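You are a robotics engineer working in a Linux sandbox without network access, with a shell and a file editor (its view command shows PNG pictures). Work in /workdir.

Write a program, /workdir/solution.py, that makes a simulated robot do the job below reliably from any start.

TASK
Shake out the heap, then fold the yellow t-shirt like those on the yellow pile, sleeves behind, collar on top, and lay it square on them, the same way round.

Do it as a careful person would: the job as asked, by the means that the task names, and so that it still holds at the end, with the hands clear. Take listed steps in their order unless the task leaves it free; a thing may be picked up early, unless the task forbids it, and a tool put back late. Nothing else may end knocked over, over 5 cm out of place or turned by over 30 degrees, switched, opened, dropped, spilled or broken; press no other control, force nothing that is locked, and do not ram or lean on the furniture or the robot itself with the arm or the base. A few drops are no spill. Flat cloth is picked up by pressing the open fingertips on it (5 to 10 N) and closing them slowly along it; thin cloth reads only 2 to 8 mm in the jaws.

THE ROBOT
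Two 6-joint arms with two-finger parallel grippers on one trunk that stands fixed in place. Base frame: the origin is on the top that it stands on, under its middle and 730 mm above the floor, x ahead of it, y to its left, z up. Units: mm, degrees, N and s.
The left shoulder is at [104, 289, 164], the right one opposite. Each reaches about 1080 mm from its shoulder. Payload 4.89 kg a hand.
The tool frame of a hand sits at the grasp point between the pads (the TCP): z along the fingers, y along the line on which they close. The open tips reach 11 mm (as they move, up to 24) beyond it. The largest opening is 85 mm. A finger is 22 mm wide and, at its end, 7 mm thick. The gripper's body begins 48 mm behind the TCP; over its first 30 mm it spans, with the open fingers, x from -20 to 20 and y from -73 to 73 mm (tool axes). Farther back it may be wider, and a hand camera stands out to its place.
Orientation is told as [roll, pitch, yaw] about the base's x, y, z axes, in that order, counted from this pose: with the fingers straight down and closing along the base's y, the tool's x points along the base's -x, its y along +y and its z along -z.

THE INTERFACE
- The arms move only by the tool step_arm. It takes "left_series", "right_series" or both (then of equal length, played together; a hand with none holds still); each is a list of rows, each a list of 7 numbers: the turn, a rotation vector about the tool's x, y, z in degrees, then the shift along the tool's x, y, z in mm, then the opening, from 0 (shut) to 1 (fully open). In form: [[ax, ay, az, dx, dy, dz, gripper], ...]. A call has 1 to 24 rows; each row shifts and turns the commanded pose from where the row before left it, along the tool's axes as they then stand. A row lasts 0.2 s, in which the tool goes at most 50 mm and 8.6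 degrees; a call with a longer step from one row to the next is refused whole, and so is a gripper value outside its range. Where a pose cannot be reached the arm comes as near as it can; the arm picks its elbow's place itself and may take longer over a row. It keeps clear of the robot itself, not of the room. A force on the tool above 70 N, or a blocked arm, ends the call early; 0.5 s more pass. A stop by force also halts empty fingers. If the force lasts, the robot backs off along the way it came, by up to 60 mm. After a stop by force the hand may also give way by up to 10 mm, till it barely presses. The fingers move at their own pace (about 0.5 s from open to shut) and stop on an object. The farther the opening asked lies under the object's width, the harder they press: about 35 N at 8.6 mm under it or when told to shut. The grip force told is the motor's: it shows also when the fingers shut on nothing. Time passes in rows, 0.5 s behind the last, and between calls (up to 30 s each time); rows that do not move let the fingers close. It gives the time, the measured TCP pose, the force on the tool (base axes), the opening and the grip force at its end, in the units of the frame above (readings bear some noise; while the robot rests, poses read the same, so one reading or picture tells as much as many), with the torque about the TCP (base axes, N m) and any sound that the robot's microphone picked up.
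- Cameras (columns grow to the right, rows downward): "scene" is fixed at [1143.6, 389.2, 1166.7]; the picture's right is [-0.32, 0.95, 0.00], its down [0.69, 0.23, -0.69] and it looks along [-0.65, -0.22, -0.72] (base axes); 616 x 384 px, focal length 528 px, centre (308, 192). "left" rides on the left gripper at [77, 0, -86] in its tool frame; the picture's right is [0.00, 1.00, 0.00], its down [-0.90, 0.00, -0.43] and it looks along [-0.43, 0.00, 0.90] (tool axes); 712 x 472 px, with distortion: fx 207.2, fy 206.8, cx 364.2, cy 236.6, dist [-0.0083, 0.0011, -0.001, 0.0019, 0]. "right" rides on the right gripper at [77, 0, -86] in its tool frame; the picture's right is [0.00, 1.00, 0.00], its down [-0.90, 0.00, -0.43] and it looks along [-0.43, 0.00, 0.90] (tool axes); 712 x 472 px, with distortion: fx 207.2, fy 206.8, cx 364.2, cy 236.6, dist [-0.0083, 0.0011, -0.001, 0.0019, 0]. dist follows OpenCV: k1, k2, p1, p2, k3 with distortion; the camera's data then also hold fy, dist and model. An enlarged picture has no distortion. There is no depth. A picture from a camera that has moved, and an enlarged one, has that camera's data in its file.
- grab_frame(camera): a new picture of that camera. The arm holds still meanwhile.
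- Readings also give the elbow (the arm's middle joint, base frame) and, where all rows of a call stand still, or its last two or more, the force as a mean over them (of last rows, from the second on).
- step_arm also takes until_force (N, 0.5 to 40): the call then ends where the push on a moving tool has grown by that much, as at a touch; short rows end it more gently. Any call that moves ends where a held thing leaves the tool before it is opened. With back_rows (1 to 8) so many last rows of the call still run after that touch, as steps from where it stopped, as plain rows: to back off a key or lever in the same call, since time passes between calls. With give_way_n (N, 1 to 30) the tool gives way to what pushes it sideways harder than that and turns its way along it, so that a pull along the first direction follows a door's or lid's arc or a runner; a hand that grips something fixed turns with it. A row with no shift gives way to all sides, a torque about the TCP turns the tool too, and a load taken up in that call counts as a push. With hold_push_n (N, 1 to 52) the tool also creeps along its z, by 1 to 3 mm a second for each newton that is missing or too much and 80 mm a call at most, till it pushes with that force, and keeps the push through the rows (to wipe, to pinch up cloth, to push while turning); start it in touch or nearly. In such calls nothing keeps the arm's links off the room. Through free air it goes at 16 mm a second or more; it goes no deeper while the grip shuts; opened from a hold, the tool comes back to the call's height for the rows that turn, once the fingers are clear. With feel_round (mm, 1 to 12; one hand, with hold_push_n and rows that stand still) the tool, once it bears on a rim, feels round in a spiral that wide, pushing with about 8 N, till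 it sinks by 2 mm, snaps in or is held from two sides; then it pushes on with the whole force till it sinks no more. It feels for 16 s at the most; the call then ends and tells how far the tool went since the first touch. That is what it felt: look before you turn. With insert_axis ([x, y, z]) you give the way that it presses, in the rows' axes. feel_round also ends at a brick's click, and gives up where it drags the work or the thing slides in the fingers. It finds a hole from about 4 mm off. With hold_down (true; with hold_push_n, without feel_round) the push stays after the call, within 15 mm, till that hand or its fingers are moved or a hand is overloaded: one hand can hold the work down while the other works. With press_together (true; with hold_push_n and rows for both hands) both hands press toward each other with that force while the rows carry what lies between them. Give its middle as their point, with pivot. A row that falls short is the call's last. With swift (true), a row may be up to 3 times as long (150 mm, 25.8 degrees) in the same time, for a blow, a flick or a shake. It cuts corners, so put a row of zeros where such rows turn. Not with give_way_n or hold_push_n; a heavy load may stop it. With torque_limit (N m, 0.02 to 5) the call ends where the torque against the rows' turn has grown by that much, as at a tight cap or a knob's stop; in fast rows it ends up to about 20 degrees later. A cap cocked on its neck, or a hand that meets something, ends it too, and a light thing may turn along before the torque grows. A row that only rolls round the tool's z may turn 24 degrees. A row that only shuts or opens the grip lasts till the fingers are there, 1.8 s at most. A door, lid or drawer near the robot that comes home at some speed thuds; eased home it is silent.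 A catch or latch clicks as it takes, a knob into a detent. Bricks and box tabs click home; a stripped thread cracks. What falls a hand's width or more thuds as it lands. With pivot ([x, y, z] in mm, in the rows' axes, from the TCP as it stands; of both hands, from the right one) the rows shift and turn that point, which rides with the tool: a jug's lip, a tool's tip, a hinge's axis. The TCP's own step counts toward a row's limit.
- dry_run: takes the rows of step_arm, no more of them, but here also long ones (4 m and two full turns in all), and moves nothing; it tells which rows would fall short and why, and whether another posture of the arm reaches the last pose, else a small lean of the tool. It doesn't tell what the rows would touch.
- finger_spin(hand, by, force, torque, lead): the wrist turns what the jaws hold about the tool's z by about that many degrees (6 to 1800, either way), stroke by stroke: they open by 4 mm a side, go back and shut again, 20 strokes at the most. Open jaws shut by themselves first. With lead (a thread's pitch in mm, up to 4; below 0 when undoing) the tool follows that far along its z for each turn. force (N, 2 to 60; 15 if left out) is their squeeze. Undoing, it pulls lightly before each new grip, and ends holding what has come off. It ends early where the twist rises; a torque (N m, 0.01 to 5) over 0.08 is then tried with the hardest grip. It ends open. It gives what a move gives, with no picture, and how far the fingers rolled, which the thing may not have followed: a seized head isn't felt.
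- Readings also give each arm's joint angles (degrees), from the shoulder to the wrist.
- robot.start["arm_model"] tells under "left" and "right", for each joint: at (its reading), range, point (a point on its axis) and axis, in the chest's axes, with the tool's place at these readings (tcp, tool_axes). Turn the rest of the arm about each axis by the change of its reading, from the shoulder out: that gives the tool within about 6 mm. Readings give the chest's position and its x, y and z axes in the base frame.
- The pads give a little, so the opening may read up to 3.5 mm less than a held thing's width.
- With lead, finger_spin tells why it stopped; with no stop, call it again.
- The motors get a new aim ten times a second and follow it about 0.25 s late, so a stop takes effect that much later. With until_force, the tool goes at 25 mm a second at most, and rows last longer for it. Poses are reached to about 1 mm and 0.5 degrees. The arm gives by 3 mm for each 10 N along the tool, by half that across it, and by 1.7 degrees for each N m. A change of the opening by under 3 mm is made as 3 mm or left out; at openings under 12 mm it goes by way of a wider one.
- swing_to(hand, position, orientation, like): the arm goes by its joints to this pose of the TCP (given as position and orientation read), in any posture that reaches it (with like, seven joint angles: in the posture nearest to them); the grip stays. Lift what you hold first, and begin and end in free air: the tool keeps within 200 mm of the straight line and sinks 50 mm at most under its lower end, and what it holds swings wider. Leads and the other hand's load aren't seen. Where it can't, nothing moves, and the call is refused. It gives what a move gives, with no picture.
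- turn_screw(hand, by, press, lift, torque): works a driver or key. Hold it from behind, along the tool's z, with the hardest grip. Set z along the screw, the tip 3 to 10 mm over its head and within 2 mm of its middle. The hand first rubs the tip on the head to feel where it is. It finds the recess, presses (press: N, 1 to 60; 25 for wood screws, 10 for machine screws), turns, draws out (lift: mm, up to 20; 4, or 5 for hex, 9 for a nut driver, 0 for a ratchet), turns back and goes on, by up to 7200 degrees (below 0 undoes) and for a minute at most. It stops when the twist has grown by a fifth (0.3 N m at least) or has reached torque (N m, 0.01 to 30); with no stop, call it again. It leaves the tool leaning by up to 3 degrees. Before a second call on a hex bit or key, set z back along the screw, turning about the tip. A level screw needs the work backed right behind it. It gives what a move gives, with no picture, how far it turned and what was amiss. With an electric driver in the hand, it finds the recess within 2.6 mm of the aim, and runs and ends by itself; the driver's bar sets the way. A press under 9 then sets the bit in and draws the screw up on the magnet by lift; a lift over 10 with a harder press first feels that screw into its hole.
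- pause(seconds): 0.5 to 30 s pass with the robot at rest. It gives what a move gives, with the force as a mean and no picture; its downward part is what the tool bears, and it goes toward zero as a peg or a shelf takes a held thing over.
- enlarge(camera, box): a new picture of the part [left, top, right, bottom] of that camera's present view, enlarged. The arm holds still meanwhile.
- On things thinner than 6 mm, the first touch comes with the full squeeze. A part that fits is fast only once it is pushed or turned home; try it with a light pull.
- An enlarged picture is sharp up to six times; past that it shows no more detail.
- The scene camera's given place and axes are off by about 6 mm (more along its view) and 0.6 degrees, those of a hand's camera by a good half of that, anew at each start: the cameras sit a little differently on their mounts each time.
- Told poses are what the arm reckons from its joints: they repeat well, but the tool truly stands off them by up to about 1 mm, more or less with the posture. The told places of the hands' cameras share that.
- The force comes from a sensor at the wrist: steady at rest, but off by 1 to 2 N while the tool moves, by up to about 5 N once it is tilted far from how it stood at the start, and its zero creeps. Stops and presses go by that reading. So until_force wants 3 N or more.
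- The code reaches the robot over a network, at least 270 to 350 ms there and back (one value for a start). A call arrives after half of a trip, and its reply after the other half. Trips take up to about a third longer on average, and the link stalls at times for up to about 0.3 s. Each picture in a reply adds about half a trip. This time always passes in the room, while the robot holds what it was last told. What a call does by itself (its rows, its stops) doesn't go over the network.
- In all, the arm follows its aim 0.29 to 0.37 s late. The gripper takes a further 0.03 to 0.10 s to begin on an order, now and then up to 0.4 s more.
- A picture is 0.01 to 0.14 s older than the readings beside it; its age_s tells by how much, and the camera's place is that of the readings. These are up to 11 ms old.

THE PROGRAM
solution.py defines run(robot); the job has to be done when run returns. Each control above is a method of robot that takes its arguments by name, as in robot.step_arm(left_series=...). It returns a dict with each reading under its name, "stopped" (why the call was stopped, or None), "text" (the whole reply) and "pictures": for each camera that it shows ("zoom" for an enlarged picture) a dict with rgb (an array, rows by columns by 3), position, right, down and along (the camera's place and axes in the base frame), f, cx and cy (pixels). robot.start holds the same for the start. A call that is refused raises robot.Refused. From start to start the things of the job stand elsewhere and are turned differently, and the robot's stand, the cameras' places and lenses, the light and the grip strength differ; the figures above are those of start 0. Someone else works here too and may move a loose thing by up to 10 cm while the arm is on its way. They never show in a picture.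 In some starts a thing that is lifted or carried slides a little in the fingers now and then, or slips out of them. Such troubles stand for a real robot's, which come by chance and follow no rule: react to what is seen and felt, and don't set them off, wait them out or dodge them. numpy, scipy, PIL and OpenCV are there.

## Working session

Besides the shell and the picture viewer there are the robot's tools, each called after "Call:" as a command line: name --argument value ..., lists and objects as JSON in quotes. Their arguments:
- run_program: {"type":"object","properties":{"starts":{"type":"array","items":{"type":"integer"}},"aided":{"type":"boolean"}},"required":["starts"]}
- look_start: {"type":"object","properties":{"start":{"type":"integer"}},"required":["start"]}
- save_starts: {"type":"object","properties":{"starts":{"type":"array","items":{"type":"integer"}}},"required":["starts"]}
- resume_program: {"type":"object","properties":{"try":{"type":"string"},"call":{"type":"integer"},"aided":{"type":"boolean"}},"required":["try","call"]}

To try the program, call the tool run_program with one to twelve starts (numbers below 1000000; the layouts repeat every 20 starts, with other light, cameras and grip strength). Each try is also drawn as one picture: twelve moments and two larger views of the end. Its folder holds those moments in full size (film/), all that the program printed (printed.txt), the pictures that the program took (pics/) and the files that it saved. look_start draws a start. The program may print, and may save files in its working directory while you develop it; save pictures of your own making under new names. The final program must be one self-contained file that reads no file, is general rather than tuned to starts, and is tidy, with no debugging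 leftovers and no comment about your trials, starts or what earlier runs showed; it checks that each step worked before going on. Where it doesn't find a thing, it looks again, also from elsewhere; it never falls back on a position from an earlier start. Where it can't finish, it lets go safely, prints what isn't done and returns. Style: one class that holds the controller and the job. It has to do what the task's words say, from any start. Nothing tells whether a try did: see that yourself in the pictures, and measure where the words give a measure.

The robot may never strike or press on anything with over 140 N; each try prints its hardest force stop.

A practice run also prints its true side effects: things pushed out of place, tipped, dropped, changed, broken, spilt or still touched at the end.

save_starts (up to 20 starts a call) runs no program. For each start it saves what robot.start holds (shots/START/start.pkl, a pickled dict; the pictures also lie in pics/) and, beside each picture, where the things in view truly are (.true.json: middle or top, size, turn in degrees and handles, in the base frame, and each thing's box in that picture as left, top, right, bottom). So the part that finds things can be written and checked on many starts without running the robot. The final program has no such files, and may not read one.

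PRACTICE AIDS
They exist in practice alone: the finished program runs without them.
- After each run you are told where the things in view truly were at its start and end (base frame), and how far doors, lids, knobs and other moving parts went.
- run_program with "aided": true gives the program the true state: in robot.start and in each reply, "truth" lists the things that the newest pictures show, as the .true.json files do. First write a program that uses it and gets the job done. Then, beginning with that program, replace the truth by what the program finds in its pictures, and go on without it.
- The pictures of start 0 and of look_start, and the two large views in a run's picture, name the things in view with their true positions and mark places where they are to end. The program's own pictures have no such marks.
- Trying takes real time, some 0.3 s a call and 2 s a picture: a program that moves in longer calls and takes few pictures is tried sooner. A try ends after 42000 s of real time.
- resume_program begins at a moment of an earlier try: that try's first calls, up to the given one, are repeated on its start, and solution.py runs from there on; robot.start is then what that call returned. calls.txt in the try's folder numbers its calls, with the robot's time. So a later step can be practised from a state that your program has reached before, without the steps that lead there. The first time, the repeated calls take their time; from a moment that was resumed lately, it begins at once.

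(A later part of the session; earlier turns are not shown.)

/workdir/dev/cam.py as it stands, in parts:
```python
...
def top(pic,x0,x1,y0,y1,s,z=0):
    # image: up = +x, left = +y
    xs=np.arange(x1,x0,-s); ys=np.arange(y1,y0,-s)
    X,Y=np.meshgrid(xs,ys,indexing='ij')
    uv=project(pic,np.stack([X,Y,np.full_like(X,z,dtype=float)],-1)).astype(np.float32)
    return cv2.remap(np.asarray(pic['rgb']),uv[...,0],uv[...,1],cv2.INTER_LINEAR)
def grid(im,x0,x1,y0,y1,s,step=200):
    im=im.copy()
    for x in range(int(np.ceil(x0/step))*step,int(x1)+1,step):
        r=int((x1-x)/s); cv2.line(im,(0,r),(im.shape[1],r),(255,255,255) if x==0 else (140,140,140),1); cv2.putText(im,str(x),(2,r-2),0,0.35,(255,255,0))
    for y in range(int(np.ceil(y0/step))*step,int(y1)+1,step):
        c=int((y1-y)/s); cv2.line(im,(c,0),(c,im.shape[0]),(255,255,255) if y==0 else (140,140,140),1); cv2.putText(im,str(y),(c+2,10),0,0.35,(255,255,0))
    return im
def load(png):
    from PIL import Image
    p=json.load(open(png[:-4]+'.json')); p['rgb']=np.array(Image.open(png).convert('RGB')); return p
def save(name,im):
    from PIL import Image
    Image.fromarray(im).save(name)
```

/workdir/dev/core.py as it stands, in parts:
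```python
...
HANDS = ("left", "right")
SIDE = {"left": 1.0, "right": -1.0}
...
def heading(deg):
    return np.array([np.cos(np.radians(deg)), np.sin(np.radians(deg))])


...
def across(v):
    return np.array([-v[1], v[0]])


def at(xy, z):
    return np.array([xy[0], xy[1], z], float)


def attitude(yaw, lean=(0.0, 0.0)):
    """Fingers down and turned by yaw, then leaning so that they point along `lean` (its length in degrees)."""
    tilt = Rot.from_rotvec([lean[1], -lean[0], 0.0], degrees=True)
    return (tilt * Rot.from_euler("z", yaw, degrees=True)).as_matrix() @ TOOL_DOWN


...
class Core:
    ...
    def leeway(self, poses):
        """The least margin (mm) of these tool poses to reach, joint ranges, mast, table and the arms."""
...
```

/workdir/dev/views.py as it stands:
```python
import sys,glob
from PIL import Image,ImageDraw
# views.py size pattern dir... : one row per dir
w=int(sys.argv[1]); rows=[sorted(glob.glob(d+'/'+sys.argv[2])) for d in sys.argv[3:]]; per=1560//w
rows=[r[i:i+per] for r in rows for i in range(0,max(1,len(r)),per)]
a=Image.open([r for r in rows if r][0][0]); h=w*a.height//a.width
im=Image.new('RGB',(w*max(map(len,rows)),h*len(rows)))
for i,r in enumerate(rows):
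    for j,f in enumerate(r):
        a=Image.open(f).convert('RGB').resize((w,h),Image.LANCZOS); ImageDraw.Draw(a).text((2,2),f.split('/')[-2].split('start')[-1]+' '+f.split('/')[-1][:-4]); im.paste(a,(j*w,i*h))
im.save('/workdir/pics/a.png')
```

View /workdir/pics/a.png

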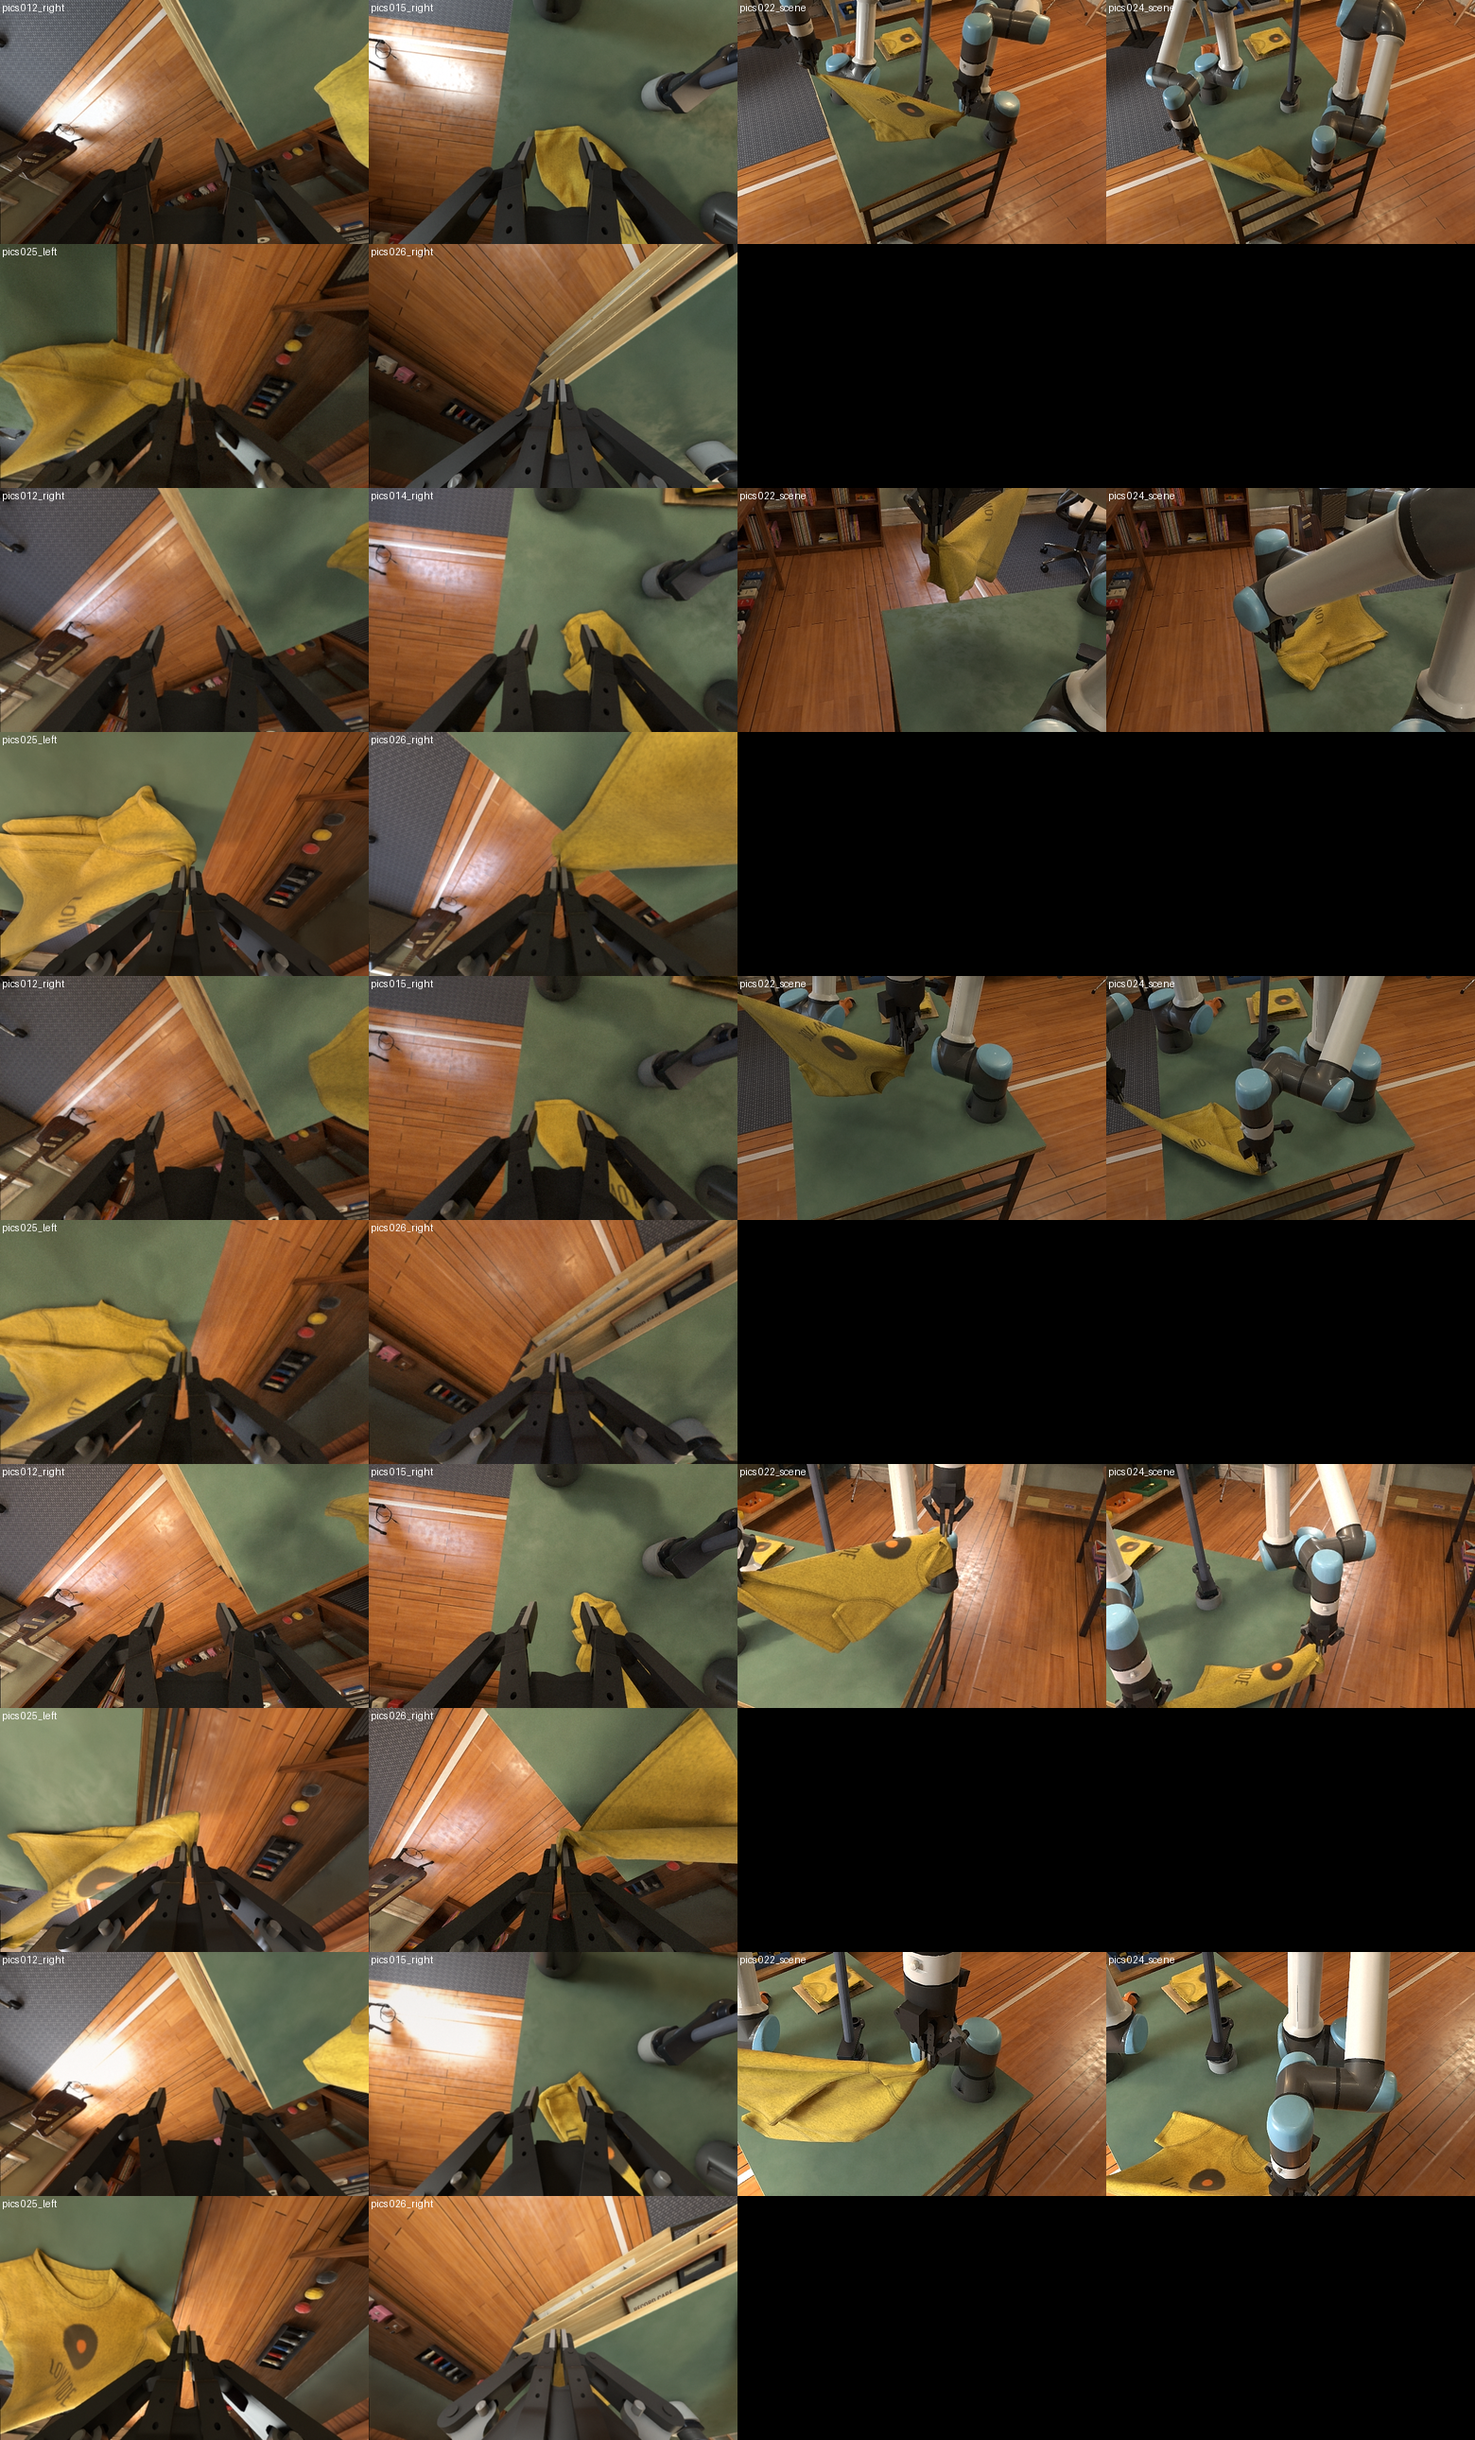

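```bash
cd /workdir; cat dev/cam.py; python3 - <<'E'
import sys; sys.path.insert(0,'dev')
from cam import *
import inspect
E
```

```text
import numpy as np, cv2, json, pickle
def project(pic,P):
    P=np.asarray(P,float); d=P-np.asarray(pic['position'])
    z=d@np.asarray(pic['along']); x=d@np.asarray(pic['right'])/z; y=d@np.asarray(pic['down'])/z
    if 'dist' in pic and pic['dist'] is not None:
        k1,k2,p1,p2,k3=pic['dist']; r=x*x+y*y; g=1+k1*r+k2*r*r+k3*r**3
        x,y=x*g+2*p1*x*y+p2*(r+2*x*x), y*g+p1*(r+2*y*y)+2*p2*x*y
    u=pic['f']*x+pic['cx']; v=pic.get('fy',pic['f'])*y+pic['cy']
    u=np.where(z>1,u,-1e4); v=np.where(z>1,v,-1e4)
    return np.stack([u,v],-1)
def top(pic,x0,x1,y0,y1,s,z=0):
    # image: up = +x, left = +y
    xs=np.arange(x1,x0,-s); ys=np.arange(y1,y0,-s)
    X,Y=np.meshgrid(xs,ys,indexing='ij')
    uv=project(pic,np.stack([X,Y,np.full_like(X,z,dtype=float)],-1)).astype(np.float32)
    return cv2.remap(np.asarray(pic['rgb']),uv[...,0],uv[...,1],cv2.INTER_LINEAR)
def grid(im,x0,x1,y0,y1,s,step=200):
    im=im.copy()
    for x in range(int(np.ceil(x0/step))*step,int(x1)+1,step):
        r=int((x1-x)/s); cv2.line(im,(0,r),(im.shape[1],r),(255,255,255) if x==0 else (140,140,140),1); cv2.putText(im,str(x),(2,r-2),0,0.35,(255,255,0))
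    for y in range(int(np.ceil(y0/step))*step,int(y1)+1,step):
        c=int((y1-y)/s); cv2.line(im,(c,0),(c,im.shape[0]),(255,255,255) if y==0 else (140,140,140),1); cv2.putText(im,str(y),(c+2,10),0,0.35,(255,255,0))
    return im
def load(png):
    from PIL import Image
    p=json.load(open(png[:-4]+'.json')); p['rgb']=np.array(Image.open(png).convert('RGB')); return p
def save(name,im):
    from PIL import Image
    Image.fromarray(im).save(name)
```

```bash
cd /workdir; python3 - <<'E'
import sys; sys.path.insert(0,'dev')
from cam import *
b=(100,600,-250,350,0.8)
A=[grid(top(load(f'runs/010_start5/pics/{f}.png'),*b,z=3),*b,step=100) for f in('024_scene','025_left')]
save('pics/a.png',np.hstack(A))
E
cat runs/010_start5/calls.txt | cut -c1-150; ls runs/010_start5; cat runs/010_start5/pics/025_left.json
```

```text
1 2.2 s step_arm
2 6.2 s step_arm
3 11.0 s step_arm
4 13.4 s step_arm
5 13.8 s grab_frame
6 17.2 s step_arm
7 20.3 s step_arm
8 24.4 s step_arm
9 24.7 s grab_frame
10 29.5 s step_arm
11 29.9 s grab_frame
12 33.2 s step_arm
13 36.2 s step_arm
14 39.2 s step_arm
15 42.2 s step_arm
16 42.6 s grab_frame
17 47.0 s step_arm
18 47.3 s grab_frame
19 47.9 s grab_frame
20 48.5 s grab_frame
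calls.txt
film
film.png
log.txt
pics
printed.txt
solution.py
view00.png
view01.png
{"position": [404.0, 316.0, 197.2], "right": [0.5003, 0.8659, -0.0002], "down": [0.7815, -0.4514, 0.4308], "along": [0.3728, -0.2157, -0.9024], "f": 207.2, "cx": 364.2, "cy": 236.6, "fy": 206.8, "dist": [-0.0083, 0.0011, -0.001, 0.0019, 0], "model": "radial", "age_s": 0.041}
```

View /workdir/pics/a.png

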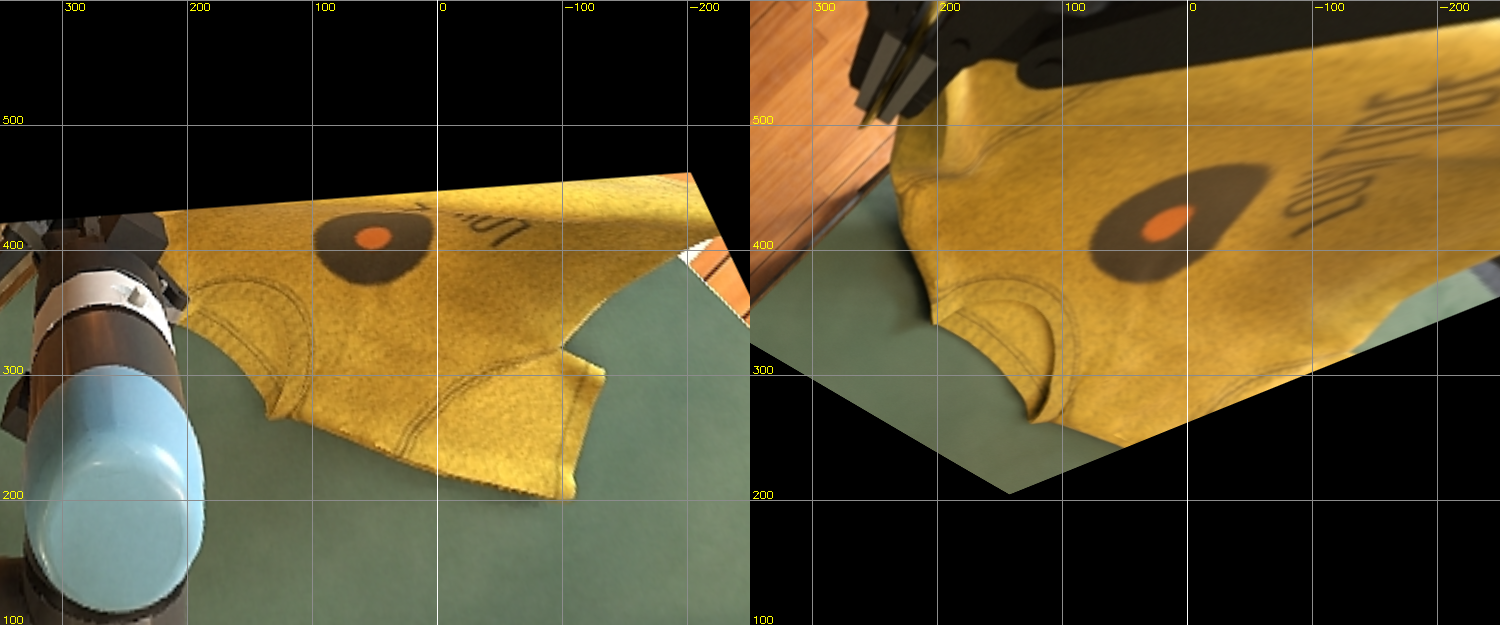

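```bash
cd /workdir; cat > /tmp/lay.py <<'E'
import sys,pickle; sys.path.insert(0,'/workdir/dev')
from exp import *
class R_: start=pickle.load(open('/workdir/shots/0/start.pkl','rb'))
s=Core(R_)
park={h:(np.array([300,SIDE[h]*750,400.]),attitude(0)) for h in HANDS}
s.pose=dict(park)
def opts(h,xy,close,leans=(0,-15,15,-30,30),z=0):
    out=[]
    for yaw in (close-90,close+90):
        for l in leans:
            R=attitude(yaw,l*heading(yaw)); p=at(xy,3+z)-R[:,2]*22
            m=s.leeway({h:(p,R)}); out.append((m,l,yaw,p,R))
    return out
if __name__=='__main__':
  for close in (0,45,-45,90):
    print('closing',close,' right hand; rows x 560..-40, cols y +360..-400 step 40')
    for x in range(560,-60,-40):
        r=''
        for y in range(360,-401,-40):
            o=[a for a in opts('right',(x,y),close) if a[0]>=8]
            r+=' '+(str(min(abs(a[1]) for a in o)//15) if o else '.')
        print(f'{x:4d}',r)
E
python3 /tmp/lay.py
```

```text
closing 0  right hand; rows x 560..-40, cols y +360..-400 step 40
 560  1 0 0 0 0 0 0 0 0 0 0 0 0 0 0 0 0 0 0 0
 520  0 0 0 0 0 0 0 0 0 0 0 0 0 0 0 0 0 0 0 0
 480  0 0 0 0 0 0 0 0 0 0 0 0 0 0 0 0 0 0 0 0
 440  0 0 0 0 0 0 0 0 0 0 0 0 0 0 0 0 0 0 0 0
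 400  0 0 0 0 0 0 0 0 0 0 0 0 0 0 0 0 0 0 0 0
 360  0 0 0 0 0 0 0 0 0 0 0 0 0 0 0 0 0 0 0 0
 320  0 0 0 0 0 0 0 0 0 0 0 0 0 0 0 0 0 0 0 0
 280  2 1 0 0 0 0 0 0 0 0 0 0 0 0 0 0 0 1 2 2
 240  . 2 1 0 0 0 0 0 0 0 0 0 0 0 0 1 1 2 . .
 200  . 2 1 0 0 0 0 0 0 0 0 0 0 0 0 1 2 2 . .
 160  . 2 1 0 0 0 0 0 1 2 0 0 0 0 1 1 2 . . .
 120  . 1 1 0 0 0 0 0 2 . 1 0 0 0 1 1 2 . . .
  80  . 1 0 0 0 1 1 2 2 . . 0 0 0 1 1 2 . . .
  40  . 1 0 0 0 1 1 2 . . . . 0 0 1 1 2 . . .
   0  . 1 0 0 0 1 1 2 . . . 1 0 0 1 1 2 . . .
 -40  2 2 1 . 0 1 1 2 . . . 1 0 0 1 1 2 2 . .
closing 45  right hand; rows x 560..-40, cols y +360..-400 step 40
 560  1 0 0 0 0 0 0 0 0 0 0 0 0 0 0 0 0 0 0 0
 520  0 0 0 0 0 0 0 0 0 0 0 0 0 0 0 0 0 0 0 0
 480  0 0 0 0 0 0 0 0 0 0 0 0 0 0 0 0 0 0 0 0
 440  0 0 0 0 0 0 0 0 0 0 0 0 0 0 0 0 0 0 0 0
 400  0 0 0 0 0 0 0 0 0 0 0 0 0 0 0 0 0 0 0 0
 360  0 0 0 0 0 0 0 0 0 0 0 0 0 0 0 0 0 0 0 0
 320  0 0 0 0 0 0 0 0 0 0 0 0 0 0 0 0 0 0 0 0
 280  2 1 0 0 0 0 0 0 0 0 0 0 0 0 0 0 0 1 1 1
 240  . 2 1 0 0 0 0 0 0 0 0 0 0 0 0 1 2 2 2 .
 200  . 2 1 0 0 0 0 0 0 0 0 0 0 0 0 2 . . . 2
 160  . . 1 0 0 0 0 0 0 0 0 0 0 0 1 2 . . . .
 120  . 2 1 0 0 0 0 . 2 1 0 0 0 0 1 2 . . . .
  80  . 2 0 0 0 1 2 . . 2 1 0 0 0 1 2 . . . .
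  40  . . 1 0 0 1 . . . . . 1 0 0 1 2 2 . . .
   0  . . 1 0 0 . . . . . . . 0 0 1 1 2 . . .
 -40  . . 1 1 0 . . . . . . . 0 0 1 1 2 2 . .
closing -45  right hand; rows x 560..-40, cols y +360..-400 step 40
 560  1 0 0 0 0 0 0 0 0 0 0 0 0 0 0 0 0 0 0 0
 520  0 0 0 0 0 0 0 0 0 0 0 0 0 0 0 0 0 0 0 0
 480  0 0 0 0 0 0 0 0 0 0 0 0 0 0 0 0 0 0 0 0
 440  0 0 0 0 0 0 0 0 0 0 0 0 0 0 0 0 0 0 0 0
 400  0 0 0 0 0 0 0 0 0 0 0 0 0 0 0 0 0 0 0 0
 360  0 0 0 0 0 0 0 0 0 0 0 0 0 0 0 0 0 0 0 0
 320  0 0 0 0 0 0 0 0 0 0 0 0 0 0 0 0 0 0 0 0
 280  . 2 0 0 0 0 0 0 0 0 0 0 0 0 0 0 0 1 1 1
 240  . . 1 0 0 0 0 0 0 0 0 0 0 0 0 1 1 1 1 2
 200  . 2 1 0 0 0 0 0 0 0 0 0 0 0 0 1 1 2 2 2
 160  . . 1 0 0 0 0 0 0 0 0 0 0 0 1 1 2 2 . .
 120  . . 1 0 0 0 0 0 1 2 . 1 0 0 1 1 2 . . .
  80  . . 1 0 0 1 1 1 2 . . . 0 0 1 2 2 . . .
  40  . . 0 0 0 1 1 2 . . . . 0 0 1 . 2 . . .
   0  . . 0 0 0 1 2 . . . . 2 0 0 1 2 . . . .
 -40  . . . 1 0 1 2 . . . . 1 0 0 1 2 . . . .
closing 90  right hand; rows x 560..-40, cols y +360..-400 step 40
 560  1 0 0 0 0 0 0 0 0 0 0 0 0 0 0 0 0 0 0 0
 520  0 0 0 0 0 0 0 0 0 0 0 0 0 0 0 0 0 0 0 0
 480  0 0 0 0 0 0 0 0 0 0 0 0 0 0 0 0 0 0 0 0
 440  0 0 0 0 0 0 0 0 0 0 0 0 0 0 0 0 0 0 0 0
 400  0 0 0 0 0 0 0 0 0 0 0 0 0 0 0 0 0 0 0 0
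 360  0 0 0 0 0 0 0 0 0 0 0 0 0 0 0 0 0 0 0 0
 320  0 0 0 0 0 0 0 0 0 0 0 0 0 0 0 0 0 0 0 0
 280  1 1 0 0 0 0 0 0 0 0 0 0 0 0 0 0 0 1 1 1
 240  . 2 1 0 0 0 0 0 0 0 0 0 0 0 0 1 1 1 1 1
 200  . . 2 0 0 0 0 0 0 0 0 0 0 0 0 1 2 2 2 2
 160  . . 1 0 0 0 0 0 0 0 0 0 0 0 1 1 . 2 . .
 120  . . . 0 0 0 0 1 1 1 1 0 0 0 1 2 . . . .
  80  . . . 0 0 1 1 2 2 2 2 2 0 0 2 . . . . .
  40  . . . 0 0 1 . . . . . . 0 0 2 . . . . .
   0  . . 0 0 0 2 . . . . . . . 0 2 . . . . .
 -40  . . 1 1 0 2 . . . . . . 0 0 1 2 2 . . .
```

```bash
cd /workdir; cat > /tmp/lay2.py <<'E'
import sys; sys.path.insert(0,'/tmp')
from lay import *
L=490
half=[(0,-8),(53,0),(146,-48),(260,-126),(208,-213),(170,-205),(170,-L)]
poly=np.array(half+[(-u,v) for u,v in half[:0:-1]],float)+[0,L/2]
dense=np.vstack([np.linspace(poly[i],poly[(i+1)%len(poly)],12) for i in range(len(poly))])
def world(P,c,th):
    v=heading(th); u=-across(v); P=np.asarray(P,float); return c+P[...,:1]*u+P[...,1:]*v
def inside(P,corner): return np.minimum(corner[0]+corner[1]-P[...,0]-P[...,1],corner[0]-corner[1]-P[...,0]+P[...,1])/2**.5
def pair(A,B,close,A2=None,B2=None):
    best=(-99,None)
    for a,b,a2,b2 in((A,B,A2,B2),(B,A,B2,A2)):
        def cand(h,p,p2):
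            o=opts(h,p,close); o2=opts(h,p2,close) if p2 is not None else o
            r=[]
            for k in (0,5):
                i=max(range(k,k+5),key=lambda i:min(o[i][0],15)-abs(o[i][1])/10); j=max(range(k,k+5),key=lambda i:min(o2[i][0],15)-abs(o2[i][1])/10)
                if min(o[i][0],o2[j][0])>0: r.append((o[i],o2[j]))
            return r
        cl=cand('left',a,a2)
        if not cl: continue
        for r in cand('right',b,b2):
            for l in cl:
                m=min(s.leeway({'left':l[k][3:],'right':r[k][3:]}) for k in(0,1))
                if m>best[0]: best=(m,max(abs(x[1]) for x in l+r))
    return best
if __name__=='__main__':
  for corner in[(570,0),(600,-50),(680,-10)]:
    print(corner)
    for th in list(range(30,151,15))+list(range(-150,-29,15)):
        if corner[1]==0 and th<0: continue
        out=[]
        for cx in range(140,360,15):
            for cy in range(-150,151,15):
                c=np.array([cx,cy],float); W=world(dense,c,th)
                if cv2.pointPolygonTest(W.astype(np.float32),(0,0),True)>-58: continue
                if min(np.linalg.norm(W-b,axis=1).min() for b in s.base.values())<90: continue
                pts=world([(150,-L/2+25),(-150,-L/2+25),(215,L/2-150),(-215,L/2-150)],c,th)
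                mb=min(np.linalg.norm(pts-b,axis=1).min() for b in s.base.values())
                out.append((min(inside(pts,corner).min(),(mb-200)/2,(np.linalg.norm(pts,axis=1).min()-100)),cx,cy,inside(W,corner).min()))
        if not out: continue
        o=max(out); c=np.array(o[1:3],float); w=lambda *p:world(p,c,th)
        r=[pair(w(sg*150,-L/2+25),w(sg*215,L/2-150),th+90,w(sg*60,-L/2+25),w(sg*0,L/2-150)) for sg in(1,-1)]
        r.append(pair(w(80,-L/2+15),w(-80,-L/2+15),th,w(80,L/2-15),w(-80,L/2-15)))
        print(th,np.round(o).astype(int),[(int(a),b) for a,b in r])
E
time python3 /tmp/lay2.py
```

```text
(570, 0)
30 [ -13  320   60 -116] [(25, 0), (13, 30), (-99, None)]
45 [  -3  350   90 -153] [(69, 0), (19, 30), (-40, 15)]
60 [  7 305  30 -84] [(38, 0), (7, 15), (16, 0)]
75 [ 11 245  30 -35] [(33, 0), (22, 15), (-8, 15)]
90 [  0 230  30 -49] [(60, 0), (40, 15), (-46, 15)]
105 [-46 215  90 -97] [(18, 0), (14, 0), (-99, None)]
120 [ -87  350   15 -137] [(75, 0), (20, 30), (7, 0)]
135 [-43 320   0 -83] [(63, 0), (21, 15), (1, 30)]
150 [-43 305  30 -72] [(51, 0), (50, 15), (-74, 15)]
(600, -50)
30 [ -17  350   15 -120] [(43, 15), (22, 30), (-40, 15)]
45 [ -1 290 -45 -37] [(34, 15), (5, 15), (-49, 15)]
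60 [ 33 275 -30 -35] [(48, 15), (17, 15), (-23, 15)]
75 [ 23 245   0 -28] [(14, 0), (18, 15), (-13, 15)]
90 [-14 275 -15 -63] [(63, 0), (4, 15), (-40, 15)]
105 [ -60  215   90 -111] [(18, 0), (14, 0), (-99, None)]
120 [-50 320 -45 -87] [(59, 0), (18, 15), (14, 0)]
135 [-10 305 -45 -55] [(68, 0), (11, 15), (-40, 15)]
150 [-18 305 -15 -47] [(62, 0), (22, 0), (-69, 30)]
-150 [-22 305 -90 -47] [(17, 15), (30, 0), (-69, 15)]
-135 [-24 320 -60 -69] [(26, 30), (58, 0), (7, 30)]
-120 [ -31  245 -120  -80] [(10, 15), (64, 15), (5, 30)]
-105 [ 10 215 -90 -41] [(14, 0), (18, 0), (-99, None)]
-90 [ 18 230 -75 -24] [(21, 15), (43, 0), (-47, 30)]
-75 [  7 260 -60 -22] [(28, 15), (59, 0), (-8, 15)]
-60 [  3 335 -75 -81] [(-99, None), (71, 0), (0, 0)]
-45 [  10  350 -120 -118] [(22, 30), (75, 0), (-69, 30)]
-30 [  15  305 -105  -81] [(19, 30), (23, 15), (-99, None)]
(680, -10)
30 [ 26 350  75 -77] [(49, 0), (29, 15), (-99, None)]
45 [ 11 320 -45 -30] [(50, 15), (2, 15), (-8, 30)]
60 [ 39 335 -15  -3] [(28, 0), (16, 0), (8, 0)]
75 [ 32 305  15   4] [(58, 0), (17, 15), (-12, 0)]
90 [ 31 245  60 -10] [(59, 0), (14, 15), (-61, 30)]
105 [ 24 215  90 -27] [(18, 0), (14, 0), (-99, None)]
120 [-11 350   0 -56] [(73, 0), (24, 30), (13, 0)]
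135 [ 32 320   0 -13] [(63, 0), (21, 15), (1, 30)]
150 [ 35 305  30   9] [(51, 0), (50, 15), (-74, 15)]
-150 [ 39 305 -45   9] [(36, 15), (45, 0), (-71, 15)]
-135 [ 27 320   0   2] [(15, 30), (63, 0), (1, 30)]
-120 [  -2  230 -135  -52] [(23, 15), (55, 15), (9, 30)]
-105 [  28  215 -105  -23] [(26, 15), (63, 15), (-99, None)]
-90 [ 32 260 -60  -6] [(27, 15), (63, 0), (-61, 30)]
-75 [ 31 290 -15  10] [(40, 15), (50, 0), (-11, 0)]
-60 [ 37 290  30  20] [(20, 15), (24, 15), (-18, 15)]
-45 [  10  350 -120  -89] [(22, 30), (75, 0), (-69, 30)]
-30 [ 30 335 -90 -63] [(25, 15), (35, 0), (-99, None)]
real	0m7.240s
user	0m7.311s
sys	0m0.043s
```

```bash
cd /workdir; cat shots/0/pics/000_scene.true.json | head -c 1500; echo; cat runs/006_start1/solution.py | head -50; ls runs/006_start1/pics; python3 dev/views.py 390 'pics/0[0-9][1-9]_*[t].png' runs/006_start1 runs/006_start7 runs/006_start12
```

```text
{"time_s": 0.0, "things": [{"name": "yellow band t-shirt", "centre": [338.0, 51.0, 35.0], "corners": [[364.0, -50.0, 6.0], [459.0, 47.0, 7.0], [330.0, 144.0, 10.0], [211.0, 56.0, 4.0]], "top_z": 128.0, "own_corners": [[266.0, 15.0, 2.0], [323.0, 68.0, 1.0], [402.0, -27.0, 1.0], [250.0, 84.0, 3.0]], "lies_open": 0.17, "neck": [445.0, 51.0, 2.0], "box": [242, 217, 318, 288]}]}
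import sys; sys.path.insert(0,'/workdir/dev')
from base import *
def run(robot):
    d=Dev(robot)
    print('wall',time.time())
    d.go('up',left=([380,250,500],down(-30,-25)),right=([380,-250,500],down(30,-25)))
    d.pic('right'); d.pic('left')
    paths={'left':[],'right':[]}
    for a in np.arange(50,141,7.5):
        rad=np.interp(a,[40,75,125,165],[380,260,260,420])
        for h,sg in(('right',1),('left',-1)):
            paths[h].append((np.array([60+rad*np.cos(np.radians(a)),sg*(-420+rad*np.sin(np.radians(a))),520]),down(sg*(a-10),-15),1.0))
    d.play(paths,'arc'); d.pic('right'); d.pic('left')
    print('wall',time.time())
000_left.json
000_left.png
000_right.json
000_right.png
000_scene.json
000_scene.png
002_right.json
002_right.png
003_left.json
003_left.png
006_right.json
006_right.png
007_left.json
007_left.png
```

View /workdir/pics/a.png

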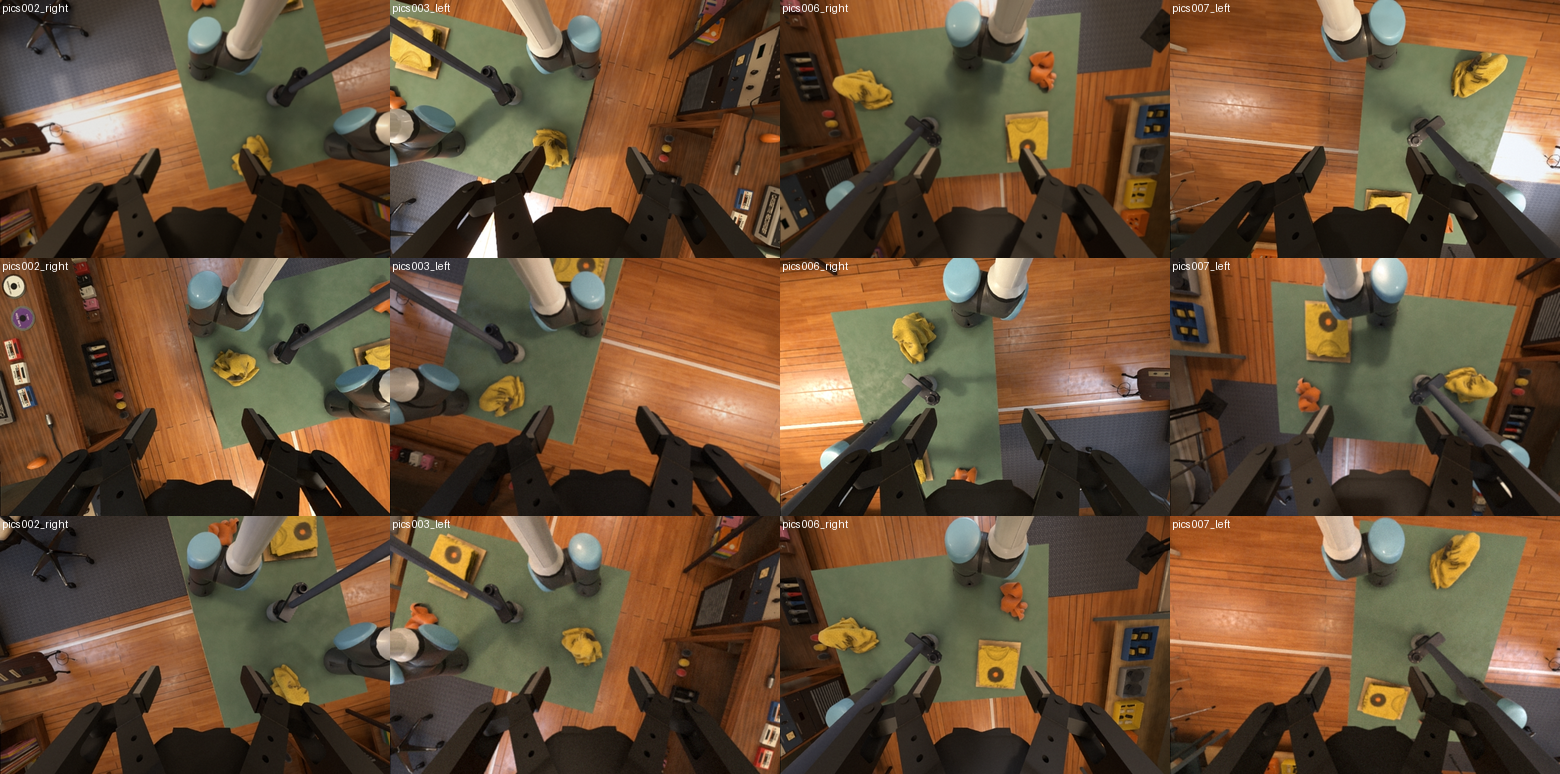

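```bash
cd /workdir; python3 - <<'E'
import pickle,numpy as np
s=pickle.load(open('shots/0/start.pkl','rb'))
print(s.keys()); m=s['arm_model']['left']; print(type(m)); print(m)
print({k:(v if k!='rgb' else v.shape) for k,v in s['pictures']['left'].items()})
E
sed -n 1,60p dev/base.py
```

```text
dict_keys(['stopped', 'text', 't', 'left_position', 'left_orientation', 'left_contact_force', 'left_moment', 'left_finger_gap', 'left_finger_force', 'left_joint angles', 'left_elbow', 'right_position', 'right_orientation', 'right_contact_force', 'right_moment', 'right_finger_gap', 'right_finger_force', 'right_joint angles', 'right_elbow', 'chest position', 'chest axes', 'pictures', 'arm_model'])
<class 'dict'>
{'at': [-18.53, -0.83, 0.0, 91.16, 90.33, 90.0, -18.5], 'range': [[-170.0, 170.0], [-95.0, 112.0], [0.0, 0.0], [2.0, 164.0], [-66.0, 273.0], [-170.0, 170.0], [-175.0, 175.0]], 'point': [[60.0, 420.0, 0.0], [103.9, 289.2, 0.0], [103.9, 289.2, 0.0], [56.4, 411.4, 425.0], [428.1, 536.0, 422.7], [468.4, 415.6, 422.7], [563.2, 447.3, 322.7]], 'axis': [[0.0, 0.0, -1.0], [-0.3178, 0.9482, 0.0], [0.0, 0.0, 0.0], [-0.3178, 0.9482, 0.0], [0.3178, -0.9482, 0.0], [0.9482, 0.3178, 0.0], [0.0, 0.0001, 1.0]], 'slides': [False, False, False, False, False, False, False], 'tcp': [563.2, 447.3, 180.7], 'tool_axes': [[-1.0, -0.0005, 0.0], [-0.0005, 1.0, -0.0001], [0.0, -0.0001, -1.0]]}
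{'position': array([485.3, 447.2, 432.1]), 'right': array([-9.e-04,  1.e+00, -2.e-04]), 'down': array([9.024e-01, 9.000e-04, 4.310e-01]), 'along': array([ 4.310e-01,  2.000e-04, -9.024e-01]), 'f': 207.2, 'cx': 364.2, 'cy': 236.6, 'fy': 206.8, 'dist': array([-0.0083,  0.0011, -0.001 ,  0.0019,  0.    ]), 'model': 'radial', 'age_s': 0.049, 'rgb': (472, 712, 3)}
import sys, time, pickle, numpy as np, cv2
from scipy.spatial.transform import Rotation as Rot, Slerp
R0=np.diag([-1.,1.,-1.])
def rpy(o): return Rot.from_euler('xyz',o,degrees=True).as_matrix()@R0
def to_rpy(R): return Rot.from_matrix(R@R0.T).as_euler('xyz',degrees=True)
def down(yaw,tilt=0,roll=0):
    # tilt>0: fingers point toward the yaw direction
    return Rot.from_euler('ZYX',[yaw,-tilt,roll],degrees=True).as_matrix()@R0
class Dev:
    def __init__(s,robot):
        s.r=robot; s.last=robot.start; s.t0=time.time()
        s.cmd={h:(np.array(s.last[h+'_position'],float),rpy(s.last[h+'_orientation'])) for h in('left','right')}
        s.grip={h:(1.0 if s.last[h+'_finger_gap']>80 else 0.0 if s.last[h+'_finger_force']>1 else s.last[h+'_finger_gap']/85) for h in('left','right')}
    def sync(s):
        for h in s.cmd: s.cmd[h]=(np.array(s.last[h+'_position'],float),rpy(s.last[h+'_orientation']))
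    def log(s,tag=''):
        l=s.last
        print(f"[{time.time()-s.t0:.0f}s] t={l['t']} {tag} stop={l['stopped']}")
        for h in('left','right'):
            print('    ',h,l[h+'_position'],l[h+'_orientation'],'F',l[h+'_contact_force'],'gap',l[h+'_finger_gap'],l[h+'_finger_force'],l[h+'_joint angles'])
    def play(s,paths,tag='',**kw):
        n=max(len(p) for p in paths.values())
        paths={h:list(p)+[p[-1]]*(n-len(p)) for h,p in paths.items()}
        lim=(148,25) if kw.get('swift') else (49,8.4)
        out={h:[] for h in paths}; cur=dict(s.cmd)
        for i in range(n):
            m=max(int(np.ceil(max(1e-6,np.linalg.norm(p[i][0]-cur[h][0])/lim[0],np.degrees(Rot.from_matrix(cur[h][1].T@p[i][1]).magnitude())/lim[1]))) for h,p in paths.items())
            for h,p in paths.items():
                out[h]+=s.line(h,*p[i],n=m,frm=cur[h]); cur[h]=(np.array(p[i][0],float),p[i][1])
        paths=out; n=max(len(p) for p in paths.values())
        for i in range(0,n,24):
            ser={}
            for h,p in paths.items():
                p=list(p)+[p[-1]]*(n-len(p)); rows=[]
                P,R=s.cmd[h]
                for (p1,R1,g) in p[i:i+24]:
                    rows.append([*Rot.from_matrix(R.T@R1).as_rotvec(degrees=True),*(R.T@(p1-P)),g]); P,R=np.array(p1,float),R1
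                    s.grip[h]=g
                s.cmd[h]=(P,R); ser[h+'_series']=[[float(x) for x in r] for r in rows]
            s.last=s.r.step_arm(**ser,**kw)
            if s.last['stopped']:
                s.sync(); break
        s.log(tag); return s.last
    def line(s,h,p,R=None,g=None,step=45,n=None,frm=None):
        P0,Ra=frm if frm is not None else s.cmd[h]; p=np.array(p,float); R=Ra if R is None else R; g=s.grip[h] if g is None else g
        rv=Rot.from_matrix(Ra.T@R).as_rotvec()
        n=n or max(1,int(np.ceil(max(np.linalg.norm(p-P0)/step,np.degrees(np.linalg.norm(rv))/8))))
        return [(P0+(p-P0)*k/n,Ra@Rot.from_rotvec(rv*k/n).as_matrix(),g) for k in range(1,n+1)]
    def go(s,tag='',step=45,kw={},**t):
        ps={h:s.line(h,*a,step=step) for h,a in t.items()}
        n=max(len(p) for p in ps.values())
        return s.play({h:s.line(h,*a,n=n) for h,a in t.items()},tag,**kw)
    def pic(s,c):
        r=s.r.grab_frame(camera=c); 
        for t in r.get('truth',[]):
            if t['name']=='yellow band t-shirt': s.truth=t; print('   truth',c,{k:t[k] for k in t if k in('own_corners','neck','lies_open','top_z')})
        return r['pictures'][c]
```

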